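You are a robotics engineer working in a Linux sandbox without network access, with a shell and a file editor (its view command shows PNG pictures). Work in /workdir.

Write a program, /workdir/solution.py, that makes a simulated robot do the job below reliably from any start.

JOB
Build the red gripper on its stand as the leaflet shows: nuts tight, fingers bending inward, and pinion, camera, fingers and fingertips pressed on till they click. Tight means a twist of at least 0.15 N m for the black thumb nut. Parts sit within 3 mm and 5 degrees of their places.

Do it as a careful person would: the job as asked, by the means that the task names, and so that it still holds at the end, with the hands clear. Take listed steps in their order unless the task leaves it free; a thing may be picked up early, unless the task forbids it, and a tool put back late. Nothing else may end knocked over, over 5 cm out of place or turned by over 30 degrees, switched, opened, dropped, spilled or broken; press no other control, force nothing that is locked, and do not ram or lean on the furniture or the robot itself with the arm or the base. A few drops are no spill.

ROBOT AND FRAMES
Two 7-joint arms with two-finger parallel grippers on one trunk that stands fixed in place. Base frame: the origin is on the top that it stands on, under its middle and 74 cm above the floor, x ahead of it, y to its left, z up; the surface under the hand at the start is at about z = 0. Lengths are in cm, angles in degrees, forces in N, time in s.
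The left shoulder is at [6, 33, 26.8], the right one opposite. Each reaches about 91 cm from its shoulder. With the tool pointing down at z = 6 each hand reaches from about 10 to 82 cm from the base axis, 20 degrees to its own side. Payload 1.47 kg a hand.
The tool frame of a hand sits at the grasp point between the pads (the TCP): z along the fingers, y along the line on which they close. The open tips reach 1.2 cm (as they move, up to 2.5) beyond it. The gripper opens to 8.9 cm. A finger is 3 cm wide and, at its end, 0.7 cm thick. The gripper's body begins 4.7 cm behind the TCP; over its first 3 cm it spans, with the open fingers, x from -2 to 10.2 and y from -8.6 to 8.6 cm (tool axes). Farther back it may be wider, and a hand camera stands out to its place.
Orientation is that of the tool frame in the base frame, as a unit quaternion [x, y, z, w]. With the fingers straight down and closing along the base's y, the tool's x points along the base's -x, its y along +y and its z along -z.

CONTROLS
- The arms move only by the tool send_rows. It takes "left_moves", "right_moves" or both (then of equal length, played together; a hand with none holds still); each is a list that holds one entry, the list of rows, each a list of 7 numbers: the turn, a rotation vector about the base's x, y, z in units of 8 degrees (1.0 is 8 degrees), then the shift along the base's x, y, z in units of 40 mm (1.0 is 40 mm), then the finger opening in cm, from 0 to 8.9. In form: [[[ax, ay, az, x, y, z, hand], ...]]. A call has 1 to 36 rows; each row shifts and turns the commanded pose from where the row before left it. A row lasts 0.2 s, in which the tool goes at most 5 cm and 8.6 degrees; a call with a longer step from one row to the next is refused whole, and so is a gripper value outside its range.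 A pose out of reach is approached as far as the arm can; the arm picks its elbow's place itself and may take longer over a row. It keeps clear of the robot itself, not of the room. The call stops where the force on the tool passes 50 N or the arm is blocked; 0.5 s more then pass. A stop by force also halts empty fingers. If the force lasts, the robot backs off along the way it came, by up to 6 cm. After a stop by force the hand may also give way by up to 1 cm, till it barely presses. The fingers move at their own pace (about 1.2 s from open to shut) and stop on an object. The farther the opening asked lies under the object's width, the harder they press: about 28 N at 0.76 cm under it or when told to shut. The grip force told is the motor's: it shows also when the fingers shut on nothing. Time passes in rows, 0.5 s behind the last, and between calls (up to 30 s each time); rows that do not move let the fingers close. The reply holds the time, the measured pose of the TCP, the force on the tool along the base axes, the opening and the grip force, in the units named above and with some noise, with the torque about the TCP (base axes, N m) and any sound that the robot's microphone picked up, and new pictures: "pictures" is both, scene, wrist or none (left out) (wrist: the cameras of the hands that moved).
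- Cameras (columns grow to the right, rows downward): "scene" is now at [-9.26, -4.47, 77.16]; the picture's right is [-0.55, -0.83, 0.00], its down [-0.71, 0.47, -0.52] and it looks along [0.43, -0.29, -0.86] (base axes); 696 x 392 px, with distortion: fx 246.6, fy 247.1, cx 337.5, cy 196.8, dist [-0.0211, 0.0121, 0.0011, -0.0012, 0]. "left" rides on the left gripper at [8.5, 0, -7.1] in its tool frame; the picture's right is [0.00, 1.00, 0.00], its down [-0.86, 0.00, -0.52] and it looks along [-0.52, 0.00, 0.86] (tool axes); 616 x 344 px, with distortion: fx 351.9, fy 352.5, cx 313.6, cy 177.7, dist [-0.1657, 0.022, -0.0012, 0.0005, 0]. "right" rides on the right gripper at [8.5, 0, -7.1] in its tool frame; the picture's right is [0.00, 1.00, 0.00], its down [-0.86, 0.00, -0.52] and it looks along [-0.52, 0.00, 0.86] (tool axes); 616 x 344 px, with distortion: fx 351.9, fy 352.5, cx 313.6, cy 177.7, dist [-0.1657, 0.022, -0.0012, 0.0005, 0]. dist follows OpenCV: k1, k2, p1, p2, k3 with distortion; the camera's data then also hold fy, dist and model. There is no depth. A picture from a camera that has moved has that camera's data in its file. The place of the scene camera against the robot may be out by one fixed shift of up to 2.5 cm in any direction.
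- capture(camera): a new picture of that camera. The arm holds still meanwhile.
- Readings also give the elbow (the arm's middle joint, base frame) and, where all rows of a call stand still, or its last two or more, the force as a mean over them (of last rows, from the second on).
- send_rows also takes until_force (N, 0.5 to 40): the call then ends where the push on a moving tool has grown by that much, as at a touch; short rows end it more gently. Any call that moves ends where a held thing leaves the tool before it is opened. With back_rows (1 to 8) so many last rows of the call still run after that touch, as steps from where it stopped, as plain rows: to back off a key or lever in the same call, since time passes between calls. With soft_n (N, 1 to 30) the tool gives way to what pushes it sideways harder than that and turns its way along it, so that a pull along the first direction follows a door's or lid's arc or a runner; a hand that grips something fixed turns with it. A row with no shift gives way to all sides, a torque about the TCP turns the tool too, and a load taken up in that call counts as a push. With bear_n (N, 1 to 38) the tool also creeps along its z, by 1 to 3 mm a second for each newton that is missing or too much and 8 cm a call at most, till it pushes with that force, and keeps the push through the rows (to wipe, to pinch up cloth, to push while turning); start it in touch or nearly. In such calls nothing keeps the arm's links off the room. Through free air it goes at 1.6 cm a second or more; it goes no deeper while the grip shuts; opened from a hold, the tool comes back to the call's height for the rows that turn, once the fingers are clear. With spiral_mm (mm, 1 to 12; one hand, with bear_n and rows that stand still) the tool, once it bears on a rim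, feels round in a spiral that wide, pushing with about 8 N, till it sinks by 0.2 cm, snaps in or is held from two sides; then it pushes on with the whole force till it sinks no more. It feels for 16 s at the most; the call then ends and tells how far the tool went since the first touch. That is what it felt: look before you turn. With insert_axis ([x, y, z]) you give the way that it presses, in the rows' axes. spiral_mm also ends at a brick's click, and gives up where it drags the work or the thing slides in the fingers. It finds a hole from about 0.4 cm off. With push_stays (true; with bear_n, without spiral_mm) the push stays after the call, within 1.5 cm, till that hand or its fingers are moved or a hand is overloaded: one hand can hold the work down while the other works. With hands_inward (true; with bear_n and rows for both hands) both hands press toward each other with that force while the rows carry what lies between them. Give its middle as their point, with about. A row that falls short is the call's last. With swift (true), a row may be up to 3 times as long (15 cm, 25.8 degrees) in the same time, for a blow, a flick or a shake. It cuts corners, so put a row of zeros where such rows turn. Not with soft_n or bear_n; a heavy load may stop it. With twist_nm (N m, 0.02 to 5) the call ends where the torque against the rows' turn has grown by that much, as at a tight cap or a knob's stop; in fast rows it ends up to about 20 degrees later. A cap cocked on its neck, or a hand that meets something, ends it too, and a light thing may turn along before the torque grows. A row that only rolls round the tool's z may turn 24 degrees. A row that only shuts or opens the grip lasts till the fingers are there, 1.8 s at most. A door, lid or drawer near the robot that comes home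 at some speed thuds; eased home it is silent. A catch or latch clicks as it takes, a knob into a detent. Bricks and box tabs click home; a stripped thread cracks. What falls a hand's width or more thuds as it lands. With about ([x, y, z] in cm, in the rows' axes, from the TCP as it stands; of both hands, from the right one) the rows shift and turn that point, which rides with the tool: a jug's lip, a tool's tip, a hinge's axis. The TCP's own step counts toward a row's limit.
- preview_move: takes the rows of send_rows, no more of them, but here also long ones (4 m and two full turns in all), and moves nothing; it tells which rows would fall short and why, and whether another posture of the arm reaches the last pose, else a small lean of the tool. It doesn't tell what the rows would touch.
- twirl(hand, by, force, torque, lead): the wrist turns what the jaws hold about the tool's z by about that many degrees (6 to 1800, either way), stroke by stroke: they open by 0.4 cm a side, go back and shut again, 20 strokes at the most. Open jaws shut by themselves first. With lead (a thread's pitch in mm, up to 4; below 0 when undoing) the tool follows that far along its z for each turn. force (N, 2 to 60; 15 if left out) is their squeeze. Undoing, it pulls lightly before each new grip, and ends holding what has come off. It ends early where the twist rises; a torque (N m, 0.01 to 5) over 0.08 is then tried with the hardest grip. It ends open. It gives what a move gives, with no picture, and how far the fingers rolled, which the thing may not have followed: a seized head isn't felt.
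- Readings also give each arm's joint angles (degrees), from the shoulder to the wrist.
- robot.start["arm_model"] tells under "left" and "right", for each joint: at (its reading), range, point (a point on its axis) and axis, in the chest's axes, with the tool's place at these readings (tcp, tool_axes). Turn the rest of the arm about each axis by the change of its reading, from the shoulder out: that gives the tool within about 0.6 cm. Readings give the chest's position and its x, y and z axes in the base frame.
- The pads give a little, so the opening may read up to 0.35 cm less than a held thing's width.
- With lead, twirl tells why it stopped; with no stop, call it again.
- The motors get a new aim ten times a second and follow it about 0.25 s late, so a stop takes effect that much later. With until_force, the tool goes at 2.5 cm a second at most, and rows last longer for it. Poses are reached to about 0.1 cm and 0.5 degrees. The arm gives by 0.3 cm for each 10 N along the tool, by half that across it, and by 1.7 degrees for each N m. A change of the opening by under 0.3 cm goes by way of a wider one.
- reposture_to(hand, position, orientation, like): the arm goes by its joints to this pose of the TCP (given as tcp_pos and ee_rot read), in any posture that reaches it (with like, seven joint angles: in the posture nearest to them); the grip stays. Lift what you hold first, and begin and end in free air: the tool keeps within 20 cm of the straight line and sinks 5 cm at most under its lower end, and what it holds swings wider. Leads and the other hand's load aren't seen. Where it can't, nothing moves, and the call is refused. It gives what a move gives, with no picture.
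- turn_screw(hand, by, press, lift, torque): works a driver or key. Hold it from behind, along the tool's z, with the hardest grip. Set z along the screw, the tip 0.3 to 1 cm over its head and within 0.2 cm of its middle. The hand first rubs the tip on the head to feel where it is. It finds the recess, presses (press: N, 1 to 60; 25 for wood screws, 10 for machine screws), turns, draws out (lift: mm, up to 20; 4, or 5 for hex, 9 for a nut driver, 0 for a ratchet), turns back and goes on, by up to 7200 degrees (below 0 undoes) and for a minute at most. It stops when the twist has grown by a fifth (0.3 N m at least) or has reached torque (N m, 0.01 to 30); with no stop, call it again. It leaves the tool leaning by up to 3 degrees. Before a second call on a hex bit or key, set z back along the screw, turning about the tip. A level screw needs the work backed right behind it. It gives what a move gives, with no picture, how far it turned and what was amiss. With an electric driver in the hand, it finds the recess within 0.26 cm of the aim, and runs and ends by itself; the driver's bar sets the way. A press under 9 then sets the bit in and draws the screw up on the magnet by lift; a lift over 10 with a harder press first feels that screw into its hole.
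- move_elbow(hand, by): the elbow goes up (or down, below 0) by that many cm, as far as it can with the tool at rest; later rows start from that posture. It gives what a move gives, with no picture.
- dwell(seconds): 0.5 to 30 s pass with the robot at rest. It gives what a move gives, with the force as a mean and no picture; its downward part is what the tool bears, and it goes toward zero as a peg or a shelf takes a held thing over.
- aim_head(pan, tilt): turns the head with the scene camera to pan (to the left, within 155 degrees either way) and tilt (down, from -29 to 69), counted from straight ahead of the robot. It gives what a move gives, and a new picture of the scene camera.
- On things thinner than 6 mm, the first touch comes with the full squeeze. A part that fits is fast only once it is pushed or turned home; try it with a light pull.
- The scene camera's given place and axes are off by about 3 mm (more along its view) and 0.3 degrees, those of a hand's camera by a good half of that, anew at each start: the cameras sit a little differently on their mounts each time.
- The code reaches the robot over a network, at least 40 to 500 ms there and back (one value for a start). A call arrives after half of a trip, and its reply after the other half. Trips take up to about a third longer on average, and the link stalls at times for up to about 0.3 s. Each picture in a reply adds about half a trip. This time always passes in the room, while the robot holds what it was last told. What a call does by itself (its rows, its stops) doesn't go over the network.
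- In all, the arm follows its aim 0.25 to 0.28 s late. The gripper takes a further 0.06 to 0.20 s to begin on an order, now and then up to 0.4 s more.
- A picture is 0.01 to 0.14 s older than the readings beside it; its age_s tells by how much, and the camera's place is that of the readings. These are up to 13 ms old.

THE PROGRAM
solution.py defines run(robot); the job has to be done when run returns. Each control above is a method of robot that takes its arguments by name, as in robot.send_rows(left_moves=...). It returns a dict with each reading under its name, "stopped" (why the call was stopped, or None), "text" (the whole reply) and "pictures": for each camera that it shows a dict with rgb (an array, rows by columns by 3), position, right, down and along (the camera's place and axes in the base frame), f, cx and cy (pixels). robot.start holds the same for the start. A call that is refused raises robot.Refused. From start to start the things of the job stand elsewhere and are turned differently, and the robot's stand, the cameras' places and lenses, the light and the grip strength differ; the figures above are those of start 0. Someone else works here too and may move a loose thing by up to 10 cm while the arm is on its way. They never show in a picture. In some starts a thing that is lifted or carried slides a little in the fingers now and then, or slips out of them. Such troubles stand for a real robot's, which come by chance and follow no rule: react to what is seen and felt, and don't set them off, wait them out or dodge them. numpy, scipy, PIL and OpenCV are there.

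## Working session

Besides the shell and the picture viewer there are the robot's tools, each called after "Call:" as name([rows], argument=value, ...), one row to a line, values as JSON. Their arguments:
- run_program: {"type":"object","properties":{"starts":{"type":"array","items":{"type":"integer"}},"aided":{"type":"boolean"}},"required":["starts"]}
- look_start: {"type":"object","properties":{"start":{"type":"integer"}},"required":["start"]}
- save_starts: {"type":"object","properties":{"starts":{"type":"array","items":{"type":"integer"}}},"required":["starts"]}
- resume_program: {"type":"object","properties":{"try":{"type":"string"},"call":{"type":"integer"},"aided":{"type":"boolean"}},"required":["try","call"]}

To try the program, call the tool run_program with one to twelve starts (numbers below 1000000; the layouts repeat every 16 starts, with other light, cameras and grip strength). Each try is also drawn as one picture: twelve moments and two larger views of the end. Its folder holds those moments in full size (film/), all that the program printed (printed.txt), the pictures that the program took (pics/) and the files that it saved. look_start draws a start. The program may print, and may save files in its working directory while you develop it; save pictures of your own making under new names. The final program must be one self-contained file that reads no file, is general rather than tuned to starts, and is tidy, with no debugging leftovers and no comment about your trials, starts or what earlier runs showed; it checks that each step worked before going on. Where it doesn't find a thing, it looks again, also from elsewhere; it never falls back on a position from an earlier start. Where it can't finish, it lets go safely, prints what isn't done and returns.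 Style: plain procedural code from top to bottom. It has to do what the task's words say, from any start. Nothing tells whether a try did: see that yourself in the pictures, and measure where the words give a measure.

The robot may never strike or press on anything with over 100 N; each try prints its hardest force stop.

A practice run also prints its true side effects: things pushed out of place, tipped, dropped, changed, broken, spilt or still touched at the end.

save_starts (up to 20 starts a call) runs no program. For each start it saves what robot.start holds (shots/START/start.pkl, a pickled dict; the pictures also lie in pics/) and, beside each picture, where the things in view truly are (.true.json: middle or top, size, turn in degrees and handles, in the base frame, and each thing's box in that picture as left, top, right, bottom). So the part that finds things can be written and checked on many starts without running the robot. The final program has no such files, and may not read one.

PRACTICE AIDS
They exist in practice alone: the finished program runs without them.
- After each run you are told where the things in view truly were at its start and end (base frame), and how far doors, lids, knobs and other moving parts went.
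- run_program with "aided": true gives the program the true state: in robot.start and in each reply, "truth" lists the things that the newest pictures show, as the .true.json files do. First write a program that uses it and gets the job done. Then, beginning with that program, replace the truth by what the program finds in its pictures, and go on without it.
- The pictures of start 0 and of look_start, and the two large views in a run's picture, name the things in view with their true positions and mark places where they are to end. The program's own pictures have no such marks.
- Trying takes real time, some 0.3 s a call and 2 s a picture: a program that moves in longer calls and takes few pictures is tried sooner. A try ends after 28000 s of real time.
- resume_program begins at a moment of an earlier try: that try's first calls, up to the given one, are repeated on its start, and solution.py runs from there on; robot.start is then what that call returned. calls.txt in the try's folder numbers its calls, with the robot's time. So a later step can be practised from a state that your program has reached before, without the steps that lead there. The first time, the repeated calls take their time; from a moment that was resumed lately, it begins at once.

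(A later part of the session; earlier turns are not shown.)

```bash
cd /workdir && cat src/65_work.py
```

```text
# ---------------------------------------------------------------- measuring against the stand

def built_blockers(w, skip=None):
    return [(SHAPES[thing["kind"]]["planes"], thing["pose"]) for thing in w.things if thing.get("built") and thing is not skip]


def shift_built(w, drift):
    """Moves the stand's known place, and all that is on it, to where this arm's camera has it."""
    drift = nudge(drift[:3, 3], turn_between(np.eye(4), drift))
    for thing in [thing for thing in w.things if thing.get("built")]:
        thing["pose"] = drift @ thing["pose"]
        add_thing(w, thing)


def stack_top(w):
    return max(solid["high"][2] for thing in w.things if thing.get("built") for solid in thing["obstacles"])


def calibrate(w, hand):
    """Finds how the hand's camera really sits, from pictures of the stand with the wrist rolled."""
    grips = [dict(pose=w.stand["pose"] @ frame(0, 0, stack_top(w) + 7, yaw) @ DOWN, width=WIDE, cost=0) for yaw in range(0, 360, 30)]
    options, views = stances(w, hand, grips, rise=0, slack=0), []
    set_grip(w, hand, WIDE)
    for roll in (-100, 0, 100) if joints(w, hand)[6] < 0 else (100, 0, -100):
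        stance = min(options, key=lambda stance: abs(stance["angles"][6] - roll) + 10 * stance["cost"], default=None)
        if stance and travel(w, hand, stance["pose"], stance["angles"]):
            views.append(look(w, hand))
    place = lambda n, k: inverse(views[k]["told"] @ nudge(n[:3], n[3:6])) @ w.stand["pose"] @ frame(n[6], n[7], 0, n[8])
    numbers, support = fit([(view, STAND, built_blockers(w, w.stand)) for view in views], place, np.zeros(9),
                           [0.1] * 3 + [0.1] * 3 + [0.5, 0.5, 0.5], (12, 8, 5, 3, 2, 1.5, 1.5))
    log("calibrate", hand, len(views), numbers, support, w.stand["pose"][:3, 3])
    if len(views) > 1 and support > 0.4:
        w.correction[hand] = nudge(numbers[:3], numbers[3:6])
        w.calibrated.add(hand)
        shift_built(w, w.stand["pose"] @ frame(numbers[6], numbers[7], 0, numbers[8]) @ inverse(w.stand["pose"]))


def sight_stand(w, view):
    """Takes the stand's place from this view; False if the view doesn't bear it out."""
    blockers, pose = built_blockers(w, w.stand), w.stand["pose"]
    if w.held:
        blockers.append((SHAPES[w.held["kind"]]["planes"], view["tool"] @ w.held["in_hand"]))
    level = frame(*pose[:2, 3], 0, yaw_of(pose))
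    placed = lambda n: level @ nudge(n[:3], n[3:])
    numbers, support = fit([(view, STAND, blockers)], lambda n, k: inverse(view["pose"]) @ placed(n), np.zeros(6),
                           [0.2, 0.2, 0.02, 0.02, 0.02, 0.2], (6, 4, 2, 1.5, 1.5))
    log("  stand", placed(numbers)[:3, 3], numbers, support)
    if support > 0.35:
        shift_built(w, placed(numbers) @ inverse(pose))
    return support > 0.35


def sight_built(w, view, thing, spread, model=None):
    """Fits a part on the stand, with this much play along and about its own axes; returns the numbers and their support."""
    blockers, pose = built_blockers(w, thing), thing["pose"]
    if w.held:
        blockers.append((SHAPES[w.held["kind"]]["planes"], view["tool"] @ w.held["in_hand"]))
    numbers, support = fit([(view, model or SHAPES[thing["kind"]], blockers)], lambda n, k: inverse(view["pose"]) @ pose @ frame(*n),
                           np.zeros(4), spread, (5, 3, 2, 1.5, 1.5))
    log("  built", thing["kind"], numbers, support)
    return numbers, support


def sight_load(w, view, spread, reaches=(5, 3, 2, 1.5, 1.5)):
    """Fits the held part; spread tells how far it may have moved along and about the base's axes as the hand has them."""
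    pose = view["tool"] @ w.held["in_hand"]
    pivot = frame(*carry(pose, w.held["point"]), np.degrees(np.arctan2(-view["tool"][0, 1], view["tool"][1, 1])))
    placed = lambda n: pivot @ nudge(n[:3], n[3:]) @ inverse(pivot) @ pose
    numbers, support = fit([(view, SHAPES[w.held["kind"]], built_blockers(w))], lambda n, k: inverse(view["pose"]) @ placed(n),
                           np.zeros(6), spread, reaches)
    log("  load", w.held["kind"], numbers, support)
    return inverse(view["tool"]) @ placed(numbers), numbers, support


# ---------------------------------------------------------------- picking up and setting down

def holding(w):
    """Whether a part is still between the fingers; where one has slipped out, notes the place."""
    if w.held and opening_of(w, w.held["hand"]) < w.held["opening"] - 0.4:
        log("LOST", w.held["kind"], tool(w, w.held["hand"])[:3, 3])
        w.hints += [(w.held["kind"], place * [1, 1, 0]) for place in (w.held["origin"], tool(w, w.held["hand"])[:3, 3])]
        w.tipped.add(w.held["kind"])
        w.held = None
    return w.held is not None


def open_for(w, stance):
    opening = min(WIDE, stance["width"] + stance["slack"] + 2 * np.clip(stance["room"] - 0.25, 0, 0.6))
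    if not -0.4 < w.grip[stance["hand"]] - opening < 0.1:
        set_grip(w, stance["hand"], opening)


def hover(w, stance):
    hand = stance["hand"]
    use_arm(w, hand)
    if hand not in w.calibrated:
        calibrate(w, hand)
    if not step_clear(w, hand, stance["width"] + 2):
        step_out(w, hand)
    open_for(w, stance)
    return travel(w, hand, stance["top"], stance["top_angles"])


def descend(w, stance, beyond=0.0, force=5):
    """Down along the stance's way in, till it is there or touches something."""
    hand, top = stance["hand"], stance["top"]
    if norm(w.aim[hand][:3, 3] - top[:3, 3]) > 0.7 or norm(turn_between(w.aim[hand], top)) > 4:
        glide(w, hand, top)
    distances = [*np.linspace(stance["rise"], 0.9, int(min(stance["rise"] * 2, 26)))[1:], 0.5, 0.25, 0.08, 0]
    distances += list(np.arange(-0.1, -beyond, -0.1))
    return play(w, hand, [backed(stance["pose"], distance, stance["slant"]) for distance in distances], until_force=force)


def withdraw(w, stance):
    """Back along the stance's way in, from where the hand is."""
    hand = stance["hand"]
    left = max(1.0, norm(stance["top"][:3, 3] - w.aim[hand][:3, 3]))
    play(w, hand, [backed(w.aim[hand], share * left, stance["slant"]) for share in eased(left, 1.6)])


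def grasp(w, thing, stance):
    """From above the part: goes down, grips it and lifts it. False if it isn't in the hand then."""
    hand, width, kind = stance["hand"], stance["width"], thing["kind"]
    open_for(w, stance)
    blocked = descend(w, stance)["stopped"]
    blocked = blocked or norm(tool(w, hand)[:3, 3] - w.aim[hand][:3, 3]) > 0.5
    log("  down", bool(blocked), tool(w, hand)[:3, 3] - stance["pose"][:3, 3])
    if not blocked:
        opening = w.grip[hand]
        set_grip(w, hand, max(0, width - 1.5))
        log("  grip", opening_of(w, hand), w.read[hand + "_grasp_force"], w.read[hand + "_wrist_force"])
        if -0.45 < opening_of(w, hand) - width < 0.3:
            view = look(w, hand)
            moved, point = view["tool"] @ inverse(stance["pose"]), carry(thing["pose"], stance["point"])
            gripped = frame(*carry(moved, point)[:2], 0, yaw_of(moved)) @ frame(*-point[:2]) @ thing["pose"]
            w.held = dict(kind=kind, hand=hand, width=width, opening=opening_of(w, hand), point=stance["point"], origin=point,
                          in_hand=inverse(view["tool"]) @ gripped)
            w.held["in_hand"] = sight_load(w, view, [0.3, 0.1, 1e-4, 1e-4, 1e-4, 1e-4 if kind in ROUND else 2], (7, 4, 3, 2, 1.5, 1.5))[0]
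            forget(w, thing)
        else:
            set_grip(w, hand, opening)
    if not w.held:
        w.shunned.append((hand, stance["top_angles"]))
    withdraw(w, stance)
    return holding(w)


def let_go(w, stance):
    hand = stance["hand"]
    set_grip(w, hand, w.held["opening"] + np.clip(0.45 + 2 * (stance["room"] - 0.1), 0.55, 1.1))
    w.held = None
    withdraw(w, stance)


def free_spots(w, hand):
    """Places on the bench with much room around them that are handy for this arm."""
    cells = GRID[::4, ::4].reshape(-1, 3)
    room = cv2.distanceTransform(np.uint8(w.ground < 0), cv2.DIST_L2, 5)[::4, ::4].ravel() / 2 + 2
    for height in (0.5, 9):
        room = np.minimum(room, gaps(np.c_[cells + [0, 0, height], np.zeros(len(cells))][:, None], surroundings(w), 11.0))
    far = {side: norm(cells[:, :2] - SHOULDERS[side]) for side in OTHER}
    score = (room - 0.05 * norm(cells - w.stand["pose"][:3, 3]) - 0.3 * np.maximum(0, np.abs(far[hand] - 42) - 14)
             - 0.05 * np.maximum(0, far[OTHER[hand]] - 60) - 99 * ~on_bench(w, cells, 8))
    for _ in range(6):
        spot = cells[score.argmax()]
        if room[score.argmax()] > 0.5 * np.ptp(SHAPES[w.held["kind"]]["corners"], axis=0).max() + 1.5:
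            yield spot, score.max()
        score[norm(cells - spot) < 8] = -999


def set_down(w, step):
    """Puts the held part on the bench, as upright as may be, where it is easy to take again."""
    hand, kind, in_hand = w.held["hand"], w.held["kind"], w.held["in_hand"]
    way = setting(kind, in_hand, w.held["width"])
    if way is None:
        return False
    rest, grip = way
    places = [(frame(*spot[:2], 0, yaw) @ frame(*-middle_of(kind, rest)[:2]), score)
              for spot, score in free_spots(w, hand) for yaw in range(0, 360, 30)]
    options = stances(w, hand, [dict(pose=place @ grip, width=w.held["width"], cost=-score / 2, part=place @ rest)
                                for place, score in places], slant=True)[:16:2]
    for stance in options:
        again = plan_pick(w, step, dict(kind=kind, pose=stance["part"]))
        stance["total"] = stance["cost"] + (again["total"] if again else 99)
        if again and (again["direct"] or again["tilt"] < tilt_of(rest) - 30):
            stance["total"] -= 20
            break
    for stance in sorted(options, key=lambda stance: stance.get("total", 99))[:4]:
        log("set down", kind, stance["part"][:3, 3], tilt_of(rest), stance["angles"], stance["cost"], stance.get("total"))
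        if holding(w) and travel(w, hand, stance["top"], stance["top_angles"]):
            descend(w, stance, 0.45)
            if holding(w):
                let_go(w, stance)
                step["moves"] += 1
                add_thing(w, dict(kind=kind, pose=stance["part"], score=1.3, scores={kind: 1.3}, merit=0.9, sharpness=0))
                return True
    return False


def doubt(w, thing):
    thing.update(score=thing["score"] - 0.3, merit=thing["merit"] - 0.5)
    w.hints.append((thing["kind"], thing["pose"][:3, 3]))


def pick_up(w, step, thing, stance):
    """Looks at the part from above it and takes it in about this stance; returns the exact one, or None if that failed."""
    hand, kind = stance["hand"], thing["kind"]
    log("fetch", kind, hand, thing["pose"][:2, 3], tilt_of(thing["pose"]), thing["score"], stance["key"], stance["angles"], stance["direct"], stance["total"], stance["room"])
    if not hover(w, stance):
        return None
    seen = [part for part in notice(w, look(w, hand)) if part["kind"] == kind
            and norm(middle_of(kind, part["pose"]) - middle_of(kind, thing["pose"])) < 1.5]
    log("  seen", [(t["pose"][:2, 3], t["agreement"], t["support"], t["marks"]) for t in seen])
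    if not seen:
        doubt(w, thing)
        w.shunned.append((hand, stance["top_angles"]))
        return None
    exact = plan_pick(w, step, seen[0], stance)
    if exact and exact["total"] < stance["total"] + 4 and np.abs(exact["top_angles"] - joints(w, hand)).max() < 35:
        return exact if grasp(w, seen[0], exact) else None
    return None


def push_out(w, thing, stance):
    hand = stance["hand"]
    log("push", thing["kind"], hand, thing["pose"][:2, 3], stance["shove"], stance["pose"][:3, 2], stance["angles"], stance["room"])
    if hover(w, stance):
        set_grip(w, hand, 0)
        if not descend(w, stance)["stopped"]:
            glide(w, hand, nudge(stance["shove"]) @ stance["pose"], 0.4, until_force=5)
            log("  pushed", tool(w, hand)[:3, 3] - stance["pose"][:3, 3], w.read["stopped"])
            thing["pose"] = nudge(0.93 * (tool(w, hand) - stance["pose"])[:3, 3] * [1, 1, 0]) @ thing["pose"]
            add_thing(w, thing).update(merit=0.9, sharpness=0)
        w.shunned.append((hand, stance["top_angles"]))
        withdraw(w, stance)


def make_room(w, step, thing):
    """For a part that can't be gripped where it lies: puts a neighbour aside, or pushes it out. False if neither would help."""
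    things, distance = w.things, lambda other: norm(other["pose"][:2, 3] - thing["pose"][:2, 3])
    near = sorted([other for other in things if other["kind"] in PINCHES and not other.get("built") and 0 < distance(other) < 14], key=distance)
    for count in range(len(near) + 1):
        w.things = [other for other in things if all(other is not gone for gone in near[:count])]
        stance = plan_pick(w, step, thing) or plan_push(w, thing)
        w.things = things
        if stance and not count:
            push_out(w, thing, stance)
            return True
        if stance:
            errand = dict(kind=near[count - 1]["kind"], costs={tier: {} for tier in range(len(TIERS))}, moves=0)
            stance = plan_pick(w, errand, near[count - 1])
            if stance and pick_up(w, errand, near[count - 1], stance):
                set_down(w, errand)
            return stance is not None
    return False


def fetch(w, step):
    """Finds a part for this step and takes it in a grip with which it can be put in."""
    kind = step["kind"]
    for _ in range(24):
        if w.held or step["moves"] > 12 or not candidates(w, kind) and not look_for(w, kind):
            return False
        thing = candidates(w, kind)[0]
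        stance = plan_pick(w, step, thing)
        if stance:
            stance = pick_up(w, step, thing, stance)
            if stance and (stance["direct"] or not set_down(w, step)) and holding(w):
                return True
        elif thing["sharpness"] < 11 or not make_room(w, step, thing):
            log("no pick", kind, thing["pose"][:2, 3])
            doubt(w, thing)
    return False


# ---------------------------------------------------------------- putting in

def seat_for(w, step, pose):
    """The tool's pose when the held part is in its place, with the part turned as little as may be from this pose."""
    goal = goal_of(step)
    period = 1e-6 if step["kind"] in ROUND else 180 if step["kind"] in TWO_WAY else 360
    turn = yaw_of(pose) - yaw_of(goal)
    return goal @ frame(yaw=turn - wrap(turn, period)) @ inverse(w.held["in_hand"])


def bring(w, step):
    """Carries the held part to above its place; returns the stance, or None."""
    hand, kind = w.held["hand"], step["kind"]
    yaws = range(0, 360, 15 if kind in ROUND else 180 if kind in TWO_WAY else 360)
    grips = [dict(pose=goal_of(step) @ frame(z=0.15, yaw=yaw) @ inverse(w.held["in_hand"]), width=w.held["width"]) for yaw in yaws]
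    for grip in grips:
        eye = (grip["pose"] @ MOUNT)[:2, 3]
        grip["cost"] = -(w.stand["pose"][:2, 3] - grip["pose"][:2, 3]) @ (grip["pose"][:2, 3] - eye) / 150
    rise = stack_top(w) + 2.5 - goal_of(step)[2, 3]
    for stance in (stances(w, hand, grips, rise=rise, slack=0.7) or stances(w, hand, grips, rise=rise, slack=0.3))[:4]:
        log("bring", stance["top"][:3, 3], stance["angles"], stance["cost"], stance["room"])
        if travel(w, hand, stance["top"], stance["top_angles"]):
            return stance
        if not holding(w):
            return None
    for costs in step["costs"].values():
        costs.update({key: cost + 8 for key, cost in costs.items() if key[0] == hand})
    return None


def sight_seat(w, step, bases=()):
    """The tool's pose with the held part in its place, from one picture of both; None if the part has slid or slipped out."""
    if not holding(w):
        return None
    view = look(w, w.held["hand"])
    sight_stand(w, view)
    for base in bases:
        spread = [0.12, 0.08, 1e-4, 1e-4 if base["kind"] in ("servo", "pinion") else 0.3]
        numbers, support = sight_built(w, view, base, spread, GUIDES.get(base["kind"]))
        if support > 0.35:
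            base["pose"] = base["pose"] @ frame(*numbers)
    slide = sight_load(w, view, [0.3, 1e-3, 1e-3, 1e-3, 1e-3, 1e-3], (9, 6, 4, 3, 2, 1.5, 1.5))[1][0]
    if abs(slide) > 0.22 + 0.05 * step["slides"]:
        log("SLID")
        step["slides"] += 1
        return None
    return seat_for(w, step, view["tool"] @ w.held["in_hand"])


def line_up(w, step):
    """Sets the held part just over its place; returns the tool's pose for that place, or None."""
    seat = sight_seat(w, step, [base for base in (step["base"], step.get("beside")) if base and base is not w.stand])
    if seat is None:
        return None
    hand, goal = w.held["hand"], raised(seat, step["depth"] + 0.5)
    if not jump(w, hand, goal, postures(w, hand, goal, seed=joints(w, hand))[0][0]):
        glide(w, hand, goal, 1.0, until_force=5)
    return sight_seat(w, step)


def sink(w, step, seat, height, force):
    """From this height over the seat straight down, slowly at the rim and the bottom, till the push has grown by force.

    Returns how high over the seat the part has stopped."""
    hand, heights = w.held["hand"], [height, height]
    while heights[-1] > -0.3 - force / 25 and len(heights) < 36:
        at_rim = heights[-1] > step["depth"] - 0.25
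        heights.append(heights[-1] - (0.05 if at_rim and force < 3 else 0.1 if at_rim or heights[-1] < 0.9 else 0.4))
    play(w, hand, [raised(seat, height) for height in heights], until_force=force)
    log("  sink", force, tool(w, hand)[:3, 3] - seat[:3, 3], w.read[hand + "_wrist_force"], w.read[hand + "_torque"], bool(w.read["stopped"]), w.heard)
    return tool(w, hand)[2, 3] - seat[2, 3]


def push_on(w, step, left, force):
    """Goes on down from where the part is, this high over its seat, with more force."""
    return sink(w, step, raised(tool(w, w.held["hand"]), -left), left, force)


def lower_in(w, step, seat):
    """Lowers the held part into its place, feeling for the way in; returns how high over the seat it has stopped."""
    hand, depth, kind = w.held["hand"], step["depth"], step["kind"]
    if kind == "slider":
        for aside in (0, -0.04, 0.04, 0, -0.08, 0.08, -0.12, 0.12):
            left = sink(w, step, nudge(aside * goal_of(step)[:3, 1]) @ seat, depth + 0.25, 2)
            if left < depth - 0.2 or not holding(w):
                return push_on(w, step, left, 6) if left > 0.2 and holding(w) else left
    left = sink(w, step, seat, depth + 0.4, 4)
    if left > step["slack"] and holding(w) and "snap" not in w.heard:
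        reply = play(w, hand, [w.aim[hand]] * 2, bear_n=10, spiral_mm=3, insert_axis=[0, 0, -1])
        left = tool(w, hand)[2, 3] - seat[2, 3]
        log("  spiral", tool(w, hand)[:3, 3] - seat[:3, 3], w.heard, extra(reply)[0])
    if kind in CLICKING and left <= step["slack"] and holding(w) and "snap" not in w.heard:
        left = push_on(w, step, left, 12)
    return left


def insert(w, step):
    """Lines the held part up and lowers it into its place. False if it has slid or slipped out, or won't go in."""
    for _ in range(2):
        seat = line_up(w, step)
        if seat is None:
            return False
        hand, w.heard = w.held["hand"], ""
        left = lower_in(w, step, seat)
        if left <= step["slack"] or "snap" in w.heard or not holding(w):
            return holding(w)
        glide(w, hand, raised(w.aim[hand], step["depth"] + 2.5 - left), 1.0)
    return False


def screw_on(w, hand):
    """Turns the nut till it is tight; False if the twist never rose that far."""
    for _ in range(6):
        reply = order(w, "twirl", hand=hand, by=1800, force=15, torque=0.22, lead=0.8)
        log("  twirl", tool(w, hand)[:3, 3], extra(reply))
        w.aim[hand], w.grip[hand] = tool(w, hand), opening_of(w, hand)
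        if reply["stopped"]:
            return "torque" in reply["stopped"]
    return False


def press_home(w, step, hand):
    """Presses on the top of a mounted part with the shut fingers."""
    corners = SHAPES[step["kind"]]["corners"]
    top = carry(step["pose"], corners[corners[:, 2] > corners[:, 2].max() - 0.01].mean(0))
    grips = [dict(pose=frame(*top, yaw) @ DOWN @ nudge(turn=(0, lean, 0)) @ frame(1.4 * np.sign(lean), 0, -tip_reach(0)),
                  width=0, cost=abs(lean) / 5) for yaw in range(0, 360, 30) for lean in (0, 15, -15)]
    for stance in stances(w, hand, grips, step, rise=4, slack=0)[:3]:
        set_grip(w, hand, 0)
        if travel(w, hand, stance["top"], stance["top_angles"]):
            descend(w, stance, 0.85, 20)
            log("  pressed", tool(w, hand)[:3, 3] - stance["pose"][:3, 3], bool(w.read["stopped"]), w.heard)
            withdraw(w, stance)
            return


def seated(w, step, hand):
    """Whether a picture shows the part in its place; notes exactly where it is."""
    view = look(w, hand)
    step.update(pose=goal_of(step), built=True)
    add_thing(w, step)
    sight_stand(w, view)
    numbers, support = sight_built(w, view, step, [0.1, 0.1, 1e-4, 1e-4 if step["kind"] in ROUND else 1])
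    if support > 0.4:
        step["pose"] = step["pose"] @ frame(*numbers)
    return support > (0.5 if step["kind"] in ("deck", "slider", "cover") else 0.25)


def take_off(w, step, stance, held):
    """Takes a part that sits badly off the stand again, in the grip that brought it."""
    hand = stance["hand"]
    forget(w, step)
    step["built"] = False
    open_for(w, stance)
    if travel(w, hand, stance["top"], stance["top_angles"]):
        descend(w, stance)
        set_grip(w, hand, max(0, held["width"] - 1.5))
        w.held = held
        withdraw(w, stance)


def fasten(w, step, stance):
    """Tightens or presses home the part that the hand has put in, lets go and looks at it; False if it had to come off."""
    hand, kind, held = stance["hand"], step["kind"], w.held
    tight = kind == "nut" and screw_on(w, hand)
    let_go(w, stance)
    in_place = seated(w, step, hand)
    if kind in CLICKING and "snap" not in w.heard:
        press_home(w, step, hand)
        in_place = seated(w, step, hand)
    step["fast"] = tight if kind == "nut" else "snap" in w.heard if kind in CLICKING else in_place
    log("  fastened", step["fast"], in_place)
    if step["fast"] or in_place or step["removals"] > 1:
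        return True
    step["removals"] += 1
    take_off(w, step, stance, held)
    return False


def mount(w, step):
    """Does one step of the leaflet, over again where the part slides, slips out or won't go in."""
    for _ in range(10):
        if not fetch(w, step):
            return False
        stance = bring(w, step)
        if stance and insert(w, step) and fasten(w, step, stance):
            return True
        if stance and tool(w, stance["hand"])[2, 3] < stance["top"][2, 3] - 1 and norm((tool(w, stance["hand"]) - stance["top"])[:2, 3]) < 2:
            withdraw(w, stance)
        if holding(w) and not set_down(w, step) and holding(w):
            return False
    return False
```

```bash
cd /workdir && cat src/60_grasp.py src/62_search.py src/90_run.py
```

```text
# ---------------------------------------------------------------- choosing a grip and a stance

# The pinches of each part: the axis along which the fingers close, the width, the patch that they touch (the x and y of
# its middle, half its length, its bottom and top) and a cost. Those that cost 5 or more serve only to move a part about.
PINCHES = {
    "driver": [(0, 1.16, 0, 0, 1.68, 1.85, 3.16, 0), (1, 3.36, 0, 0, 0.58, 1.85, 3.16, 2)],
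    "servo": [(1, 2.16, 0, 0, 1.98, 1.85, 3.36, 0), (0, 3.96, 0, 0, 1.08, 1.85, 3.36, 2)],
    "sleeve": [(1, 1.38, 0, 0, 0, 0.5, 2.19, 0)],
    "deck": [(1, 5.0, 0, 0, 1.5, 0.2, 1.56, 0), (1, 7.8, 6.15, 0, 0.45, 0.15, 0.6, 7), (1, 7.8, -6.15, 0, 0.45, 0.15, 0.6, 7)],
    "pinion": [(1, 2.0, 0, 0, 0, 0.28, 0.86, 0)],
    "slider": [(1, 1.18, 0, 0, 0.59, 1.15, 3.02, 0), (0, 1.18, 0, 0, 0.59, 1.15, 3.02, 3),
               (1, 2.9, 0, -0.65, 0.9, 0.15, 0.86, 5), (1, 1.14, 3.5, -1.53, 1.0, 0.15, 0.86, 6)],
    "cover": [(1, 5.0, 0, 0, 1.5, 0.15, 0.79, 0), (1, 7.8, 6.15, 0, 0.45, 0.15, 0.79, 7), (1, 7.8, -6.15, 0, 0.45, 0.15, 0.79, 7)],
    "nut": [(1, 2.0, 0, 0, 0, 0.8, 1.96, 0)],
    "camera": [(1, 2.14, 0, 0, 0, 0.4, 1.32, 0)],
    "finger": [(1, 2.16, 0, 0, 1.08, 0.45, 1.77, 0), (1, 1.36, 1.11, 0, 0.39, 4.55, 5.7, 5), (0, 0.78, 1.11, 0, 0.68, 4.55, 5.7, 5)],
    "fingertip": [(0, 1.48, 0, 0, 1.03, 0.3, 1.98, 0), (1, 2.06, 0, 0, 0.74, 0.3, 1.98, 0)],
}
# The grips that are tried, first the plain ones and then all: leans, shifts along the pads, lifts, and the slack of the fingers.
TIERS = [((0, 15, -15), (0,), (0,), 1.0), ((0, 15, -15, 30, -30, 45, 58), (0, 0.45, -0.45, 0.9, -0.9), (0, 0.7), 0.6)]


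def tilt_of(pose):
    return np.degrees(np.arccos(np.clip(pose[2, 2], -1, 1)))


def pad_floor(grip, width):
    """The height of the fingertips' lowest corner."""
    return carry(grip, [[-1.55, 0, tip_reach(width)], [1.55, 0, tip_reach(width)]])[:, 2].min()


def grips_on(kind, pose, leans, shifts, lifts):
    """Tool poses that grip the part at this pose; those with the same key hold it alike."""
    own, grips = [obstacle(solid, pose) for solid in SHAPES[kind]["solids"]], []
    spinning = kind in ROUND and abs(pose[2, 2]) > 0.9
    for number, (axis, width, x, y, half, bottom, top, cost) in enumerate(PINCHES[kind]):
        closing = np.cross(pose[:3, 2], [0, 0, 1]) if kind in ROUND and not spinning else pose[:3, axis]
        if abs(closing[2]) > 0.2:
            continue
        patch = carry(pose, [[x + along * axis, y + along * (1 - axis), z]
                             for along in np.linspace(-half, half, 5) for z in np.linspace(bottom, top, 9)])
        floor, tip, found = max(0.15, patch[:, 2].min() * (pose[2, 2] > 0.99)), tip_reach(width), []
        for turn, lean, shift, lift in product((0,) if spinning else (0, 180), leans, shifts, lifts):
            grip = (frame(*patch.mean(0), np.degrees(np.arctan2(-closing[0], closing[1])) + turn) @ DOWN
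                    @ nudge(turn=(0, lean, 0)) @ frame(1.8 * np.sin(np.radians(lean)) + shift, 0, -tip))
            grip = raised(grip, max(floor, patch[:, 2].min() - 1.0) + lift - pad_floor(grip, width))
            inside = carry(inverse(grip), patch)
            bite = np.minimum(1.5 - np.abs(inside[:, 0]), tip - inside[:, 2]).max()
            if bite > 0.25:
                found.append(dict(pose=grip, width=width, point=carry(inverse(pose), patch.mean(0)),
                                  key=(number, 0 if kind in TWO_WAY and tilt_of(pose) < 8 and not x else turn, lean, shift, lift),
                                  cost=cost + abs(lean) / 6 + 1.5 * abs(shift) + lift + 0.5 / bite))
        if found:
            free = gaps(placed_balls(np.array([grip["pose"] for grip in found]), hand_balls(width + 0.4)), own) > 0.05
            grips += [grip for grip, clear in zip(found, free) if clear]
    spins = [frame(*pose[:2, 3], 0, yaw) @ frame(*-pose[:2, 3]) for yaw in range(0, 360, 15 if spinning else 360)]
    return [dict(grip, pose=spin @ grip["pose"]) for grip in grips for spin in spins]


def backed(poses, distance, slant):
    """The tool drawn back from these poses: straight up, or with slant up a little and then along its own axis."""
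    up = min(distance, 0.9) if slant else distance
    return raised(poses, up) @ frame(z=up - distance)


def stances(w, hand, grips, skip=None, rise=7.0, slack=1.0, slant=False):
    """The ways in which this arm can come down to these grips, the easiest first."""
    obstacles, found = surroundings(w, skip), []
    grips = [grip for grip in grips if norm(carry(grip["pose"], [0, 0, -28])[:2] - SHOULDERS[hand]) < 74]
    for width in {grip["width"] for grip in grips}:
        chosen, balls = [grip for grip in grips if grip["width"] == width], hand_balls(width + slack)
        poses = np.array([grip["pose"] for grip in chosen])
        room_behind = lambda poses, distance: room_for_hand(w, hand, backed(poses, distance, slant), balls, obstacles)
        room = room_behind(poses, 0)
        for distance in (0.9, 1.8, 3, 5, rise):
            if distance <= rise and (room > 0.08).any():
                room[room > 0.08] = np.minimum(room[room > 0.08], room_behind(poses[room > 0.08], distance))
        live = np.flatnonzero(room > 0.08)
        if not len(live):
            continue
        rises, lofty = rise + np.array([0, 2, 4, 7, 11]), np.zeros((5, len(poses)))
        lofty[:, live] = np.minimum.accumulate([room_behind(poses[live], distance) > 0.08 for distance in rises])
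        lofty[:, live] *= np.minimum([room_behind(poses[live], distance) for distance in rises], 2.0)
        rises = rises[(lofty - 0.03 * rises[:, None]).argmax(0)]
        tops = np.array([backed(pose, distance, slant) for pose, distance in zip(poses, rises)])
        for style, penalty in STYLES:
            if not len(live):
                break
            low, low_spare = postures(w, hand, poses[live], style)
            high, high_spare = postures(w, hand, tops[live], seed=low)
            spare = np.minimum(low_spare, high_spare)
            clear = np.minimum(room_for_arm(w, hand, low, obstacles), room_for_arm(w, hand, high, obstacles))
            good = (spare > 3) & (clear > 0.8)
            for k, index in zip(np.flatnonzero(good), live[good]):
                cost = (chosen[index]["cost"] + penalty + 1 / (room[index] + 0.1) + 12 / spare[k] + 1 / clear[k]
                        + 2 * (2 - lofty[:, index].max()) + max(0, low[k, 0] - 50) / 8)
                found.append(dict(chosen[index], hand=hand, cost=cost, room=room[index], slack=slack, angles=low[k],
                                  rise=rises[index], slant=slant, top=tops[index], top_angles=high[k]))
            live = live[~good]
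    return sorted(found, key=lambda stance: stance["cost"] + effort(w, stance))


def effort(w, stance):
    """The cost of getting to a stance; high where the arm has failed at a posture like it."""
    hand, angles = stance["hand"], stance["top_angles"]
    misses = [np.abs(angles - failed) for other, failed in w.shunned if other == hand]
    failures = sum((miss[:6].max() < 15) + (miss.max() < 25) for miss in misses)
    return np.abs((angles - joints(w, hand)) * [1, 1, 1, 1, 1, 1, 0.4]).max() / 100 + (hand != w.busy) + 4 * failures


def mounting_costs(w, step, tier):
    """For each hand and way of holding the part, how hard it is to put it in."""
    if tier not in step["costs"]:
        leans, shifts, lifts, slack = TIERS[tier]
        centred = step["kind"] == "nut"
        grips = grips_on(step["kind"], goal_of(step), (0,) if centred else leans[:3], (0,) if centred else shifts, lifts)
        grips, costs = [grip for grip in grips if PINCHES[step["kind"]][grip["key"][0]][-1] < 5], {}
        for hand in OTHER:
            for stance in stances(w, hand, grips, rise=step["depth"] + 3, slack=0.7):
                costs[hand, stance["key"]] = min(stance["cost"], costs.get((hand, stance["key"]), 99))
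        step["costs"][tier] = costs
    return step["costs"][tier]


def symmetries(kind):
    spins = [frame(yaw=yaw) for yaw in range(0, 360, 15 if kind in ROUND else 180 if kind in TWO_WAY else 360)]
    flip = frame(z=SHAPES[kind]["corners"][:, 2].max()) @ DOWN
    return spins + [spin @ flip for spin in spins if kind in REVERSIBLE]


def setting(kind, in_hand, width):
    """The most upright way to put the held part on the bench: the part's resting pose and the tool's, or None."""
    for rest in sorted(RESTS[kind], key=tilt_of):
        grips = rest @ np.array(symmetries(kind)) @ inverse(in_hand)
        grips = grips[(np.abs(grips[:, 2, 1]) < 0.15) & (grips[:, 2, 2] < 0) & (grips[:, 2, 0] > -0.6) & (grips[:, 2, 0] < 0.88)]
        grip = max(grips, key=lambda grip: min(pad_floor(grip, width), 0.1) - abs(grip[2, 1]), default=None)
        if grip is not None and pad_floor(grip, width) > -0.35:
            return rest, raised(grip, max(0, 0.1 - pad_floor(grip, width)))
    return None


def plan_pick(w, step, thing, near=None):
    """The best stance in which to take this part, or None. It is direct if the part can be put in as it is then held;
    otherwise the part has to be set down elsewhere first, and more upright if it has tipped over."""
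    kind, pose, best, tilts = thing["kind"], thing["pose"], None, {}
    for tier, (leans, shifts, lifts, slack) in enumerate(TIERS):
        grips = [grip for grip in grips_on(kind, pose, leans, shifts, lifts) if near is None
                 or norm(grip["pose"][:3, 3] - near["pose"][:3, 3]) < 2 and norm(turn_between(grip["pose"], near["pose"])) < 12]
        costs = mounting_costs(w, step, tier)
        for stance in [stance for hand in ([near["hand"]] if near else OTHER)
                       for stance in stances(w, hand, grips, thing, slack=slack, slant=True)]:
            key = stance["key"]
            if key not in tilts:
                way = setting(kind, inverse(stance["pose"]) @ pose, stance["width"])
                tilts[key] = tilt_of(way[0]) if way else np.inf
            mounting = costs.get((stance["hand"], key), np.inf) if tilt_of(pose) < 8 else np.inf
            moving = min(costs.values(), default=20) + 7 + tilts[key] / 4 + 2 * step["moves"]
            stance.update(direct=mounting < moving, tilt=tilts[key], total=stance["cost"] + effort(w, stance) + min(mounting, moving))
            if stance["total"] < (best["total"] if best else np.inf):
                best = stance
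        if best and best["direct"] and best["total"] < 10:
            break
    return best


def plan_push(w, thing):
    """The best stance from which the side of the shut fingers can push this part to where it has more room, or None."""
    corners, obstacles, pushes = carry(thing["pose"], SHAPES[thing["kind"]]["corners"]), surroundings(w, thing), []
    middle, tip = middle_of(thing["kind"], thing["pose"]), tip_reach(0)
    for yaw in range(0, 360, 10):
        way = frame(yaw=yaw)[:3, 0]
        room = gaps(np.array([np.c_[corners + gone * way, np.zeros(len(corners))] for gone in range(9)]), obstacles)
        room, spot = room[:room.argmax() + 1], middle + way * (((corners - middle) @ way).min() - 2)
        if room.min() > min(0.3, room[0] - 0.1) and room[-1] > room[0] + 0.8:
            for turn, lean, inset in product((0, 180), (0, 45, -45, 52, -52), (0.55, 0.2)):
                pose = frame(*spot[:2], 0, yaw + turn) @ DOWN @ nudge(turn=(lean, 0, 0)) @ frame(z=inset - tip)
                pose = raised(pose, 0.17 + 0.7 * abs(pose[2, 1]) - carry(pose, [0, 0, tip])[2])
                pushes.append(dict(pose=pose, width=0, shove=(len(room) - 0.6) * way, cost=-4 * room[-1] - 10 * inset))
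    options = [stance for hand in OTHER for stance in stances(w, hand, pushes, thing, slack=0, slant=True)]
    for stance in sorted(options, key=lambda stance: stance["cost"] + effort(w, stance)):
        path = [nudge(share * stance["shove"]) @ pose for share in np.linspace(0, 1, 5) for pose in (stance["pose"], stance["top"])]
        if room_for_hand(w, stance["hand"], path, hand_balls(0), obstacles).min() > 0.08:
            return stance
    return None


def goal_of(step):
    """Where the part belongs; a slider midway between its rail and the pinion."""
    base = step["base"]["pose"]
    aside = carry(inverse(base), step["beside"]["pose"][:3, 3])[1] / 2 if "beside" in step else 0
    return base @ frame(y=aside) @ step["offset"]


def leaflet_steps(stand):
    """The leaflet's steps: each part, what it goes onto and where, and how far it slides on."""
    def step(kind, base, offset, depth, **more):
        slack = 0.8 if kind == "nut" else 0.55 * depth if kind in CLICKING else 0.35
        return dict(kind=kind, base=base, offset=offset, depth=depth, slack=slack, costs={}, slides=0, moves=0, removals=0, **more)

    servo = step("servo", stand, frame(-1, 0, HOUSING_TOP - 1.4), 1.4)
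    deck = step("deck", stand, frame(z=DECK_BOTTOM), STUD_TOP - DECK_BOTTOM)
    pinion = step("pinion", servo, frame(1, 0, DECK_FLOOR - HOUSING_TOP + 1.4), 0.8)
    sliders = [step("slider", deck, frame(yaw=yaw) @ frame(-3.5, 0, DECK_FLOOR - DECK_BOTTOM), 1.0, beside=pinion) for yaw in (0, 180)]
    cover = step("cover", stand, frame(z=COVER_BOTTOM), 2.05)
    fingers = [step("finger", slider, frame(z=COVER_TOP - DECK_FLOOR), 1.22) for slider in sliders]
    return [step("driver", stand, frame(3.6, 0, HOUSING_TOP - 1.4), 1.4), servo,
            *[step("sleeve", stand, frame(x, y, HOUSING_TOP), STUD_TOP - HOUSING_TOP) for x, y in STUDS],
            deck, pinion, *sliders, cover,
            *[step("nut", stand, frame(x, y, COVER_TOP), STUD_TOP - COVER_TOP) for x, y in STUDS],
            step("camera", cover, frame(z=0.79), 0.64), *fingers,
            *[step("fingertip", finger, frame(1.11, 0, 4.37), 1.33) for finger in fingers]]
# ---------------------------------------------------------------- looking again

def candidates(w, kind):
    return sorted([thing for thing in w.things if thing["kind"] == kind and not thing.get("built") and thing["score"] > 0.8],
                  key=lambda thing: 0.004 * norm(thing["pose"][:2, 3] - w.stand["pose"][:2, 3]) - thing["score"])


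def peer(w, spot, eyes):
    """A picture of this spot from above and from another side than those of the eyes, or None."""
    walls, poses = [thing["planes"] for thing in w.fixed + [part for thing in w.things if thing.get("built")
                                                            for part in thing["obstacles"]]], []
    target = np.array([[*spot[:2], max(1.0, spot[2])]])
    for distance, slope, yaw in product((23, 30), (0, 18, 36, 50), range(0, 360, 30)):
        eye = frame(*target[0], yaw) @ DOWN @ nudge(turn=(0, 31 - slope, 0)) @ nudge(-MOUNT[:3, 3]) @ MOUNT @ frame(z=-distance)
        if not hidden(walls, target, eye[:3, 3], 0.3)[0]:
            repeats = sum(norm(eye[:3, 3] - other) < 12 for other in eyes)
            poses.append(dict(pose=eye @ inverse(MOUNT), width=WIDE, cost=distance / 4 + abs(slope - 12) / 12 + 6 * repeats))
    options = [stance for hand in OTHER for stance in stances(w, hand, poses, rise=0, slack=0) if stance["room"] > 1.8]
    for stance in sorted(options, key=lambda stance: stance["cost"] + effort(w, stance))[:3]:
        use_arm(w, stance["hand"])
        if w.grip[stance["hand"]] < WIDE and step_clear(w, stance["hand"], WIDE):
            set_grip(w, stance["hand"], WIDE)
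        if travel(w, stance["hand"], stance["pose"], stance["angles"]):
            return look(w, stance["hand"])
    return None


def step_clear(w, hand, opening):
    """Whether the fingers can open this far where the hand is now."""
    return room_for_hand(w, hand, tool(w, hand), hand_balls(opening), surroundings(w))[0] > 0.3


def suspects(w, kind):
    """The places where a missing part of this kind may be, each with a rank: the lower, the likelier."""
    spots = [(-0.2 * number - 0.5, place) for number, (lost, place) in enumerate(w.hints) if lost == kind]
    spots += [(rank + 0.7, place + frame(yaw=yaw)[:3, 0] * 9) for rank, place in spots for yaw in range(0, 360, 90)]
    spots += [(0.9 - thing["scores"].get(kind, 0) + 0.4 * (thing["sharpness"] > 14), thing["pose"][:3, 3]) for thing in w.things
              if not thing.get("built") and thing["scores"].get(kind, 0) > 0.5]
    size = np.ptp(SHAPES[kind]["corners"], axis=0).max()
    spots += [(0.3 + abs(np.log(norm((lump["high"] - lump["low"])[:2]) / (1.4 * size + 2))) / 2,
               (lump["high"] + lump["low"]) / [2, 2, np.inf]) for lump in w.clutter]
    cells = bench_cells(w)
    unseen = morph(w.ground == 0, cv2.MORPH_OPEN, 3)[tuple(np.int32((cells[:, :2] - GRID[0, 0, :2]) * 2).T)]
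    spots += [(0.5, cell) for cell in cells[unseen]]
    return [(rank + norm(place[:2] - w.stand["pose"][:2, 3]) / 70, place) for rank, place in spots if on_bench(w, place)]


def look_for(w, kind):
    """Looks again for a part of this kind, first in the likeliest places and then all over the bench."""
    looked, eyes = np.full((1, 2), np.inf), []
    w.tipped.add(kind)
    for _ in range(16):
        ranks = [(rank + 0.8 * (norm(looked - place[:2]) < 5).sum(), place) for rank, place in suspects(w, kind)]
        if not ranks:
            break
        place = min(ranks, key=lambda pair: pair[0])[1]
        view = peer(w, place, eyes)
        looked = np.vstack([looked, place[:2]])
        log("  peer", kind, place, view is not None)
        if view:
            eyes.append(view["pose"][:3, 3])
            notice(w, view)
            if candidates(w, kind):
                return True
    for view in sweep(w, 20, bench_cells(w), (0, 90, -90, 160), 4):
        notice(w, view)
        if candidates(w, kind):
            return True
    return False


# ---------------------------------------------------------------- the job

def new_world(robot):
    w = SimpleNamespace(robot=robot, read=dict(robot.start), arm_model=robot.start["arm_model"],
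                        chest=np.array(robot.start["chest position"]), fixed=[obstacle(solid) for solid in trunk_solids()],
                        things=[], clutter=[], ground=np.zeros(GRID.shape[:2], np.int8), stripe=np.inf, stand=None,
                        held=None, busy=None, rest={}, calibrated=set(), correction={hand: np.eye(4) for hand in OTHER},
                        grip={hand: WIDE for hand in OTHER}, offsets={hand: [np.zeros(3)] for hand in OTHER}, heard="", hints=[], tipped=set(), shunned=[])
    w.aim = {hand: tool(w, hand) for hand in OTHER}
    return w


def look_over_bench(w):
    find_bench(w)
    cells = bench_cells(w)
    w.clutter = [obstacle(box(-300, 300, w.bounds[1, 1] - 38, 400, 0, 27), w.bench)]
    views = list(sweep(w, 33, cells[carry(inverse(w.bench), cells)[:, 1] < w.bounds[1, 1] - 12]))
    learn_bench(w, views)
    find_leaflets(w, views)
    pose = find_stand(w, views)
    if pose is None:
        return False
    w.stand = add_thing(w, dict(kind="stand", pose=pose, built=True))
    for view in views:
        notice(w, view)
    return True


def build(w, steps):
    """Takes the leaflet's steps in their order, as far as they work."""
    for number, step in enumerate(steps):
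        if not step.get("built"):
            checkpoint(w, steps, number)
            w.hints, w.shunned = [hint for hint in w.hints if hint[0] != steps[number - 1]["kind"] or hint[0] == step["kind"]], []
            try:
                done = mount(w, step)
            except w.robot.Refused as refusal:
                print("The robot refused a move:", refusal)
                done = False
            if not done:
                return


def stand_back(w, steps):
    """Puts down what a hand may still hold and takes the arm away from the work."""
    if holding(w) and not set_down(w, next(step for step in steps if not step.get("built"))) and holding(w):
        hand = w.held["hand"]
        glide(w, hand, raised(w.aim[hand], -w.aim[hand][2, 3]), until_force=5)
        set_grip(w, hand, w.held["opening"] + 1)
        glide(w, hand, raised(w.aim[hand], 10))
        w.held = None
    if w.busy:
        park(w, w.busy)


def report(steps):
    missing = [step["kind"] for step in steps if not step.get("built")]
    loose = [step["kind"] for step in steps if step.get("built") and not step.get("fast")]
    if missing:
        print("Not done: these parts are not on the stand:", ", ".join(missing))
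    if loose:
        print("Not done: these parts may not be tight, clicked in or fully down:", ", ".join(loose))
    if not missing and not loose:
        print("The gripper is built.")


def run(robot):
    w = new_world(robot)
    if not look_over_bench(w):
        print("Not done: the gripper's stand wasn't found, so nothing was built.")
        return
    steps = leaflet_steps(w.stand)
    build(w, steps)
    stand_back(w, steps)
    report(steps)
```

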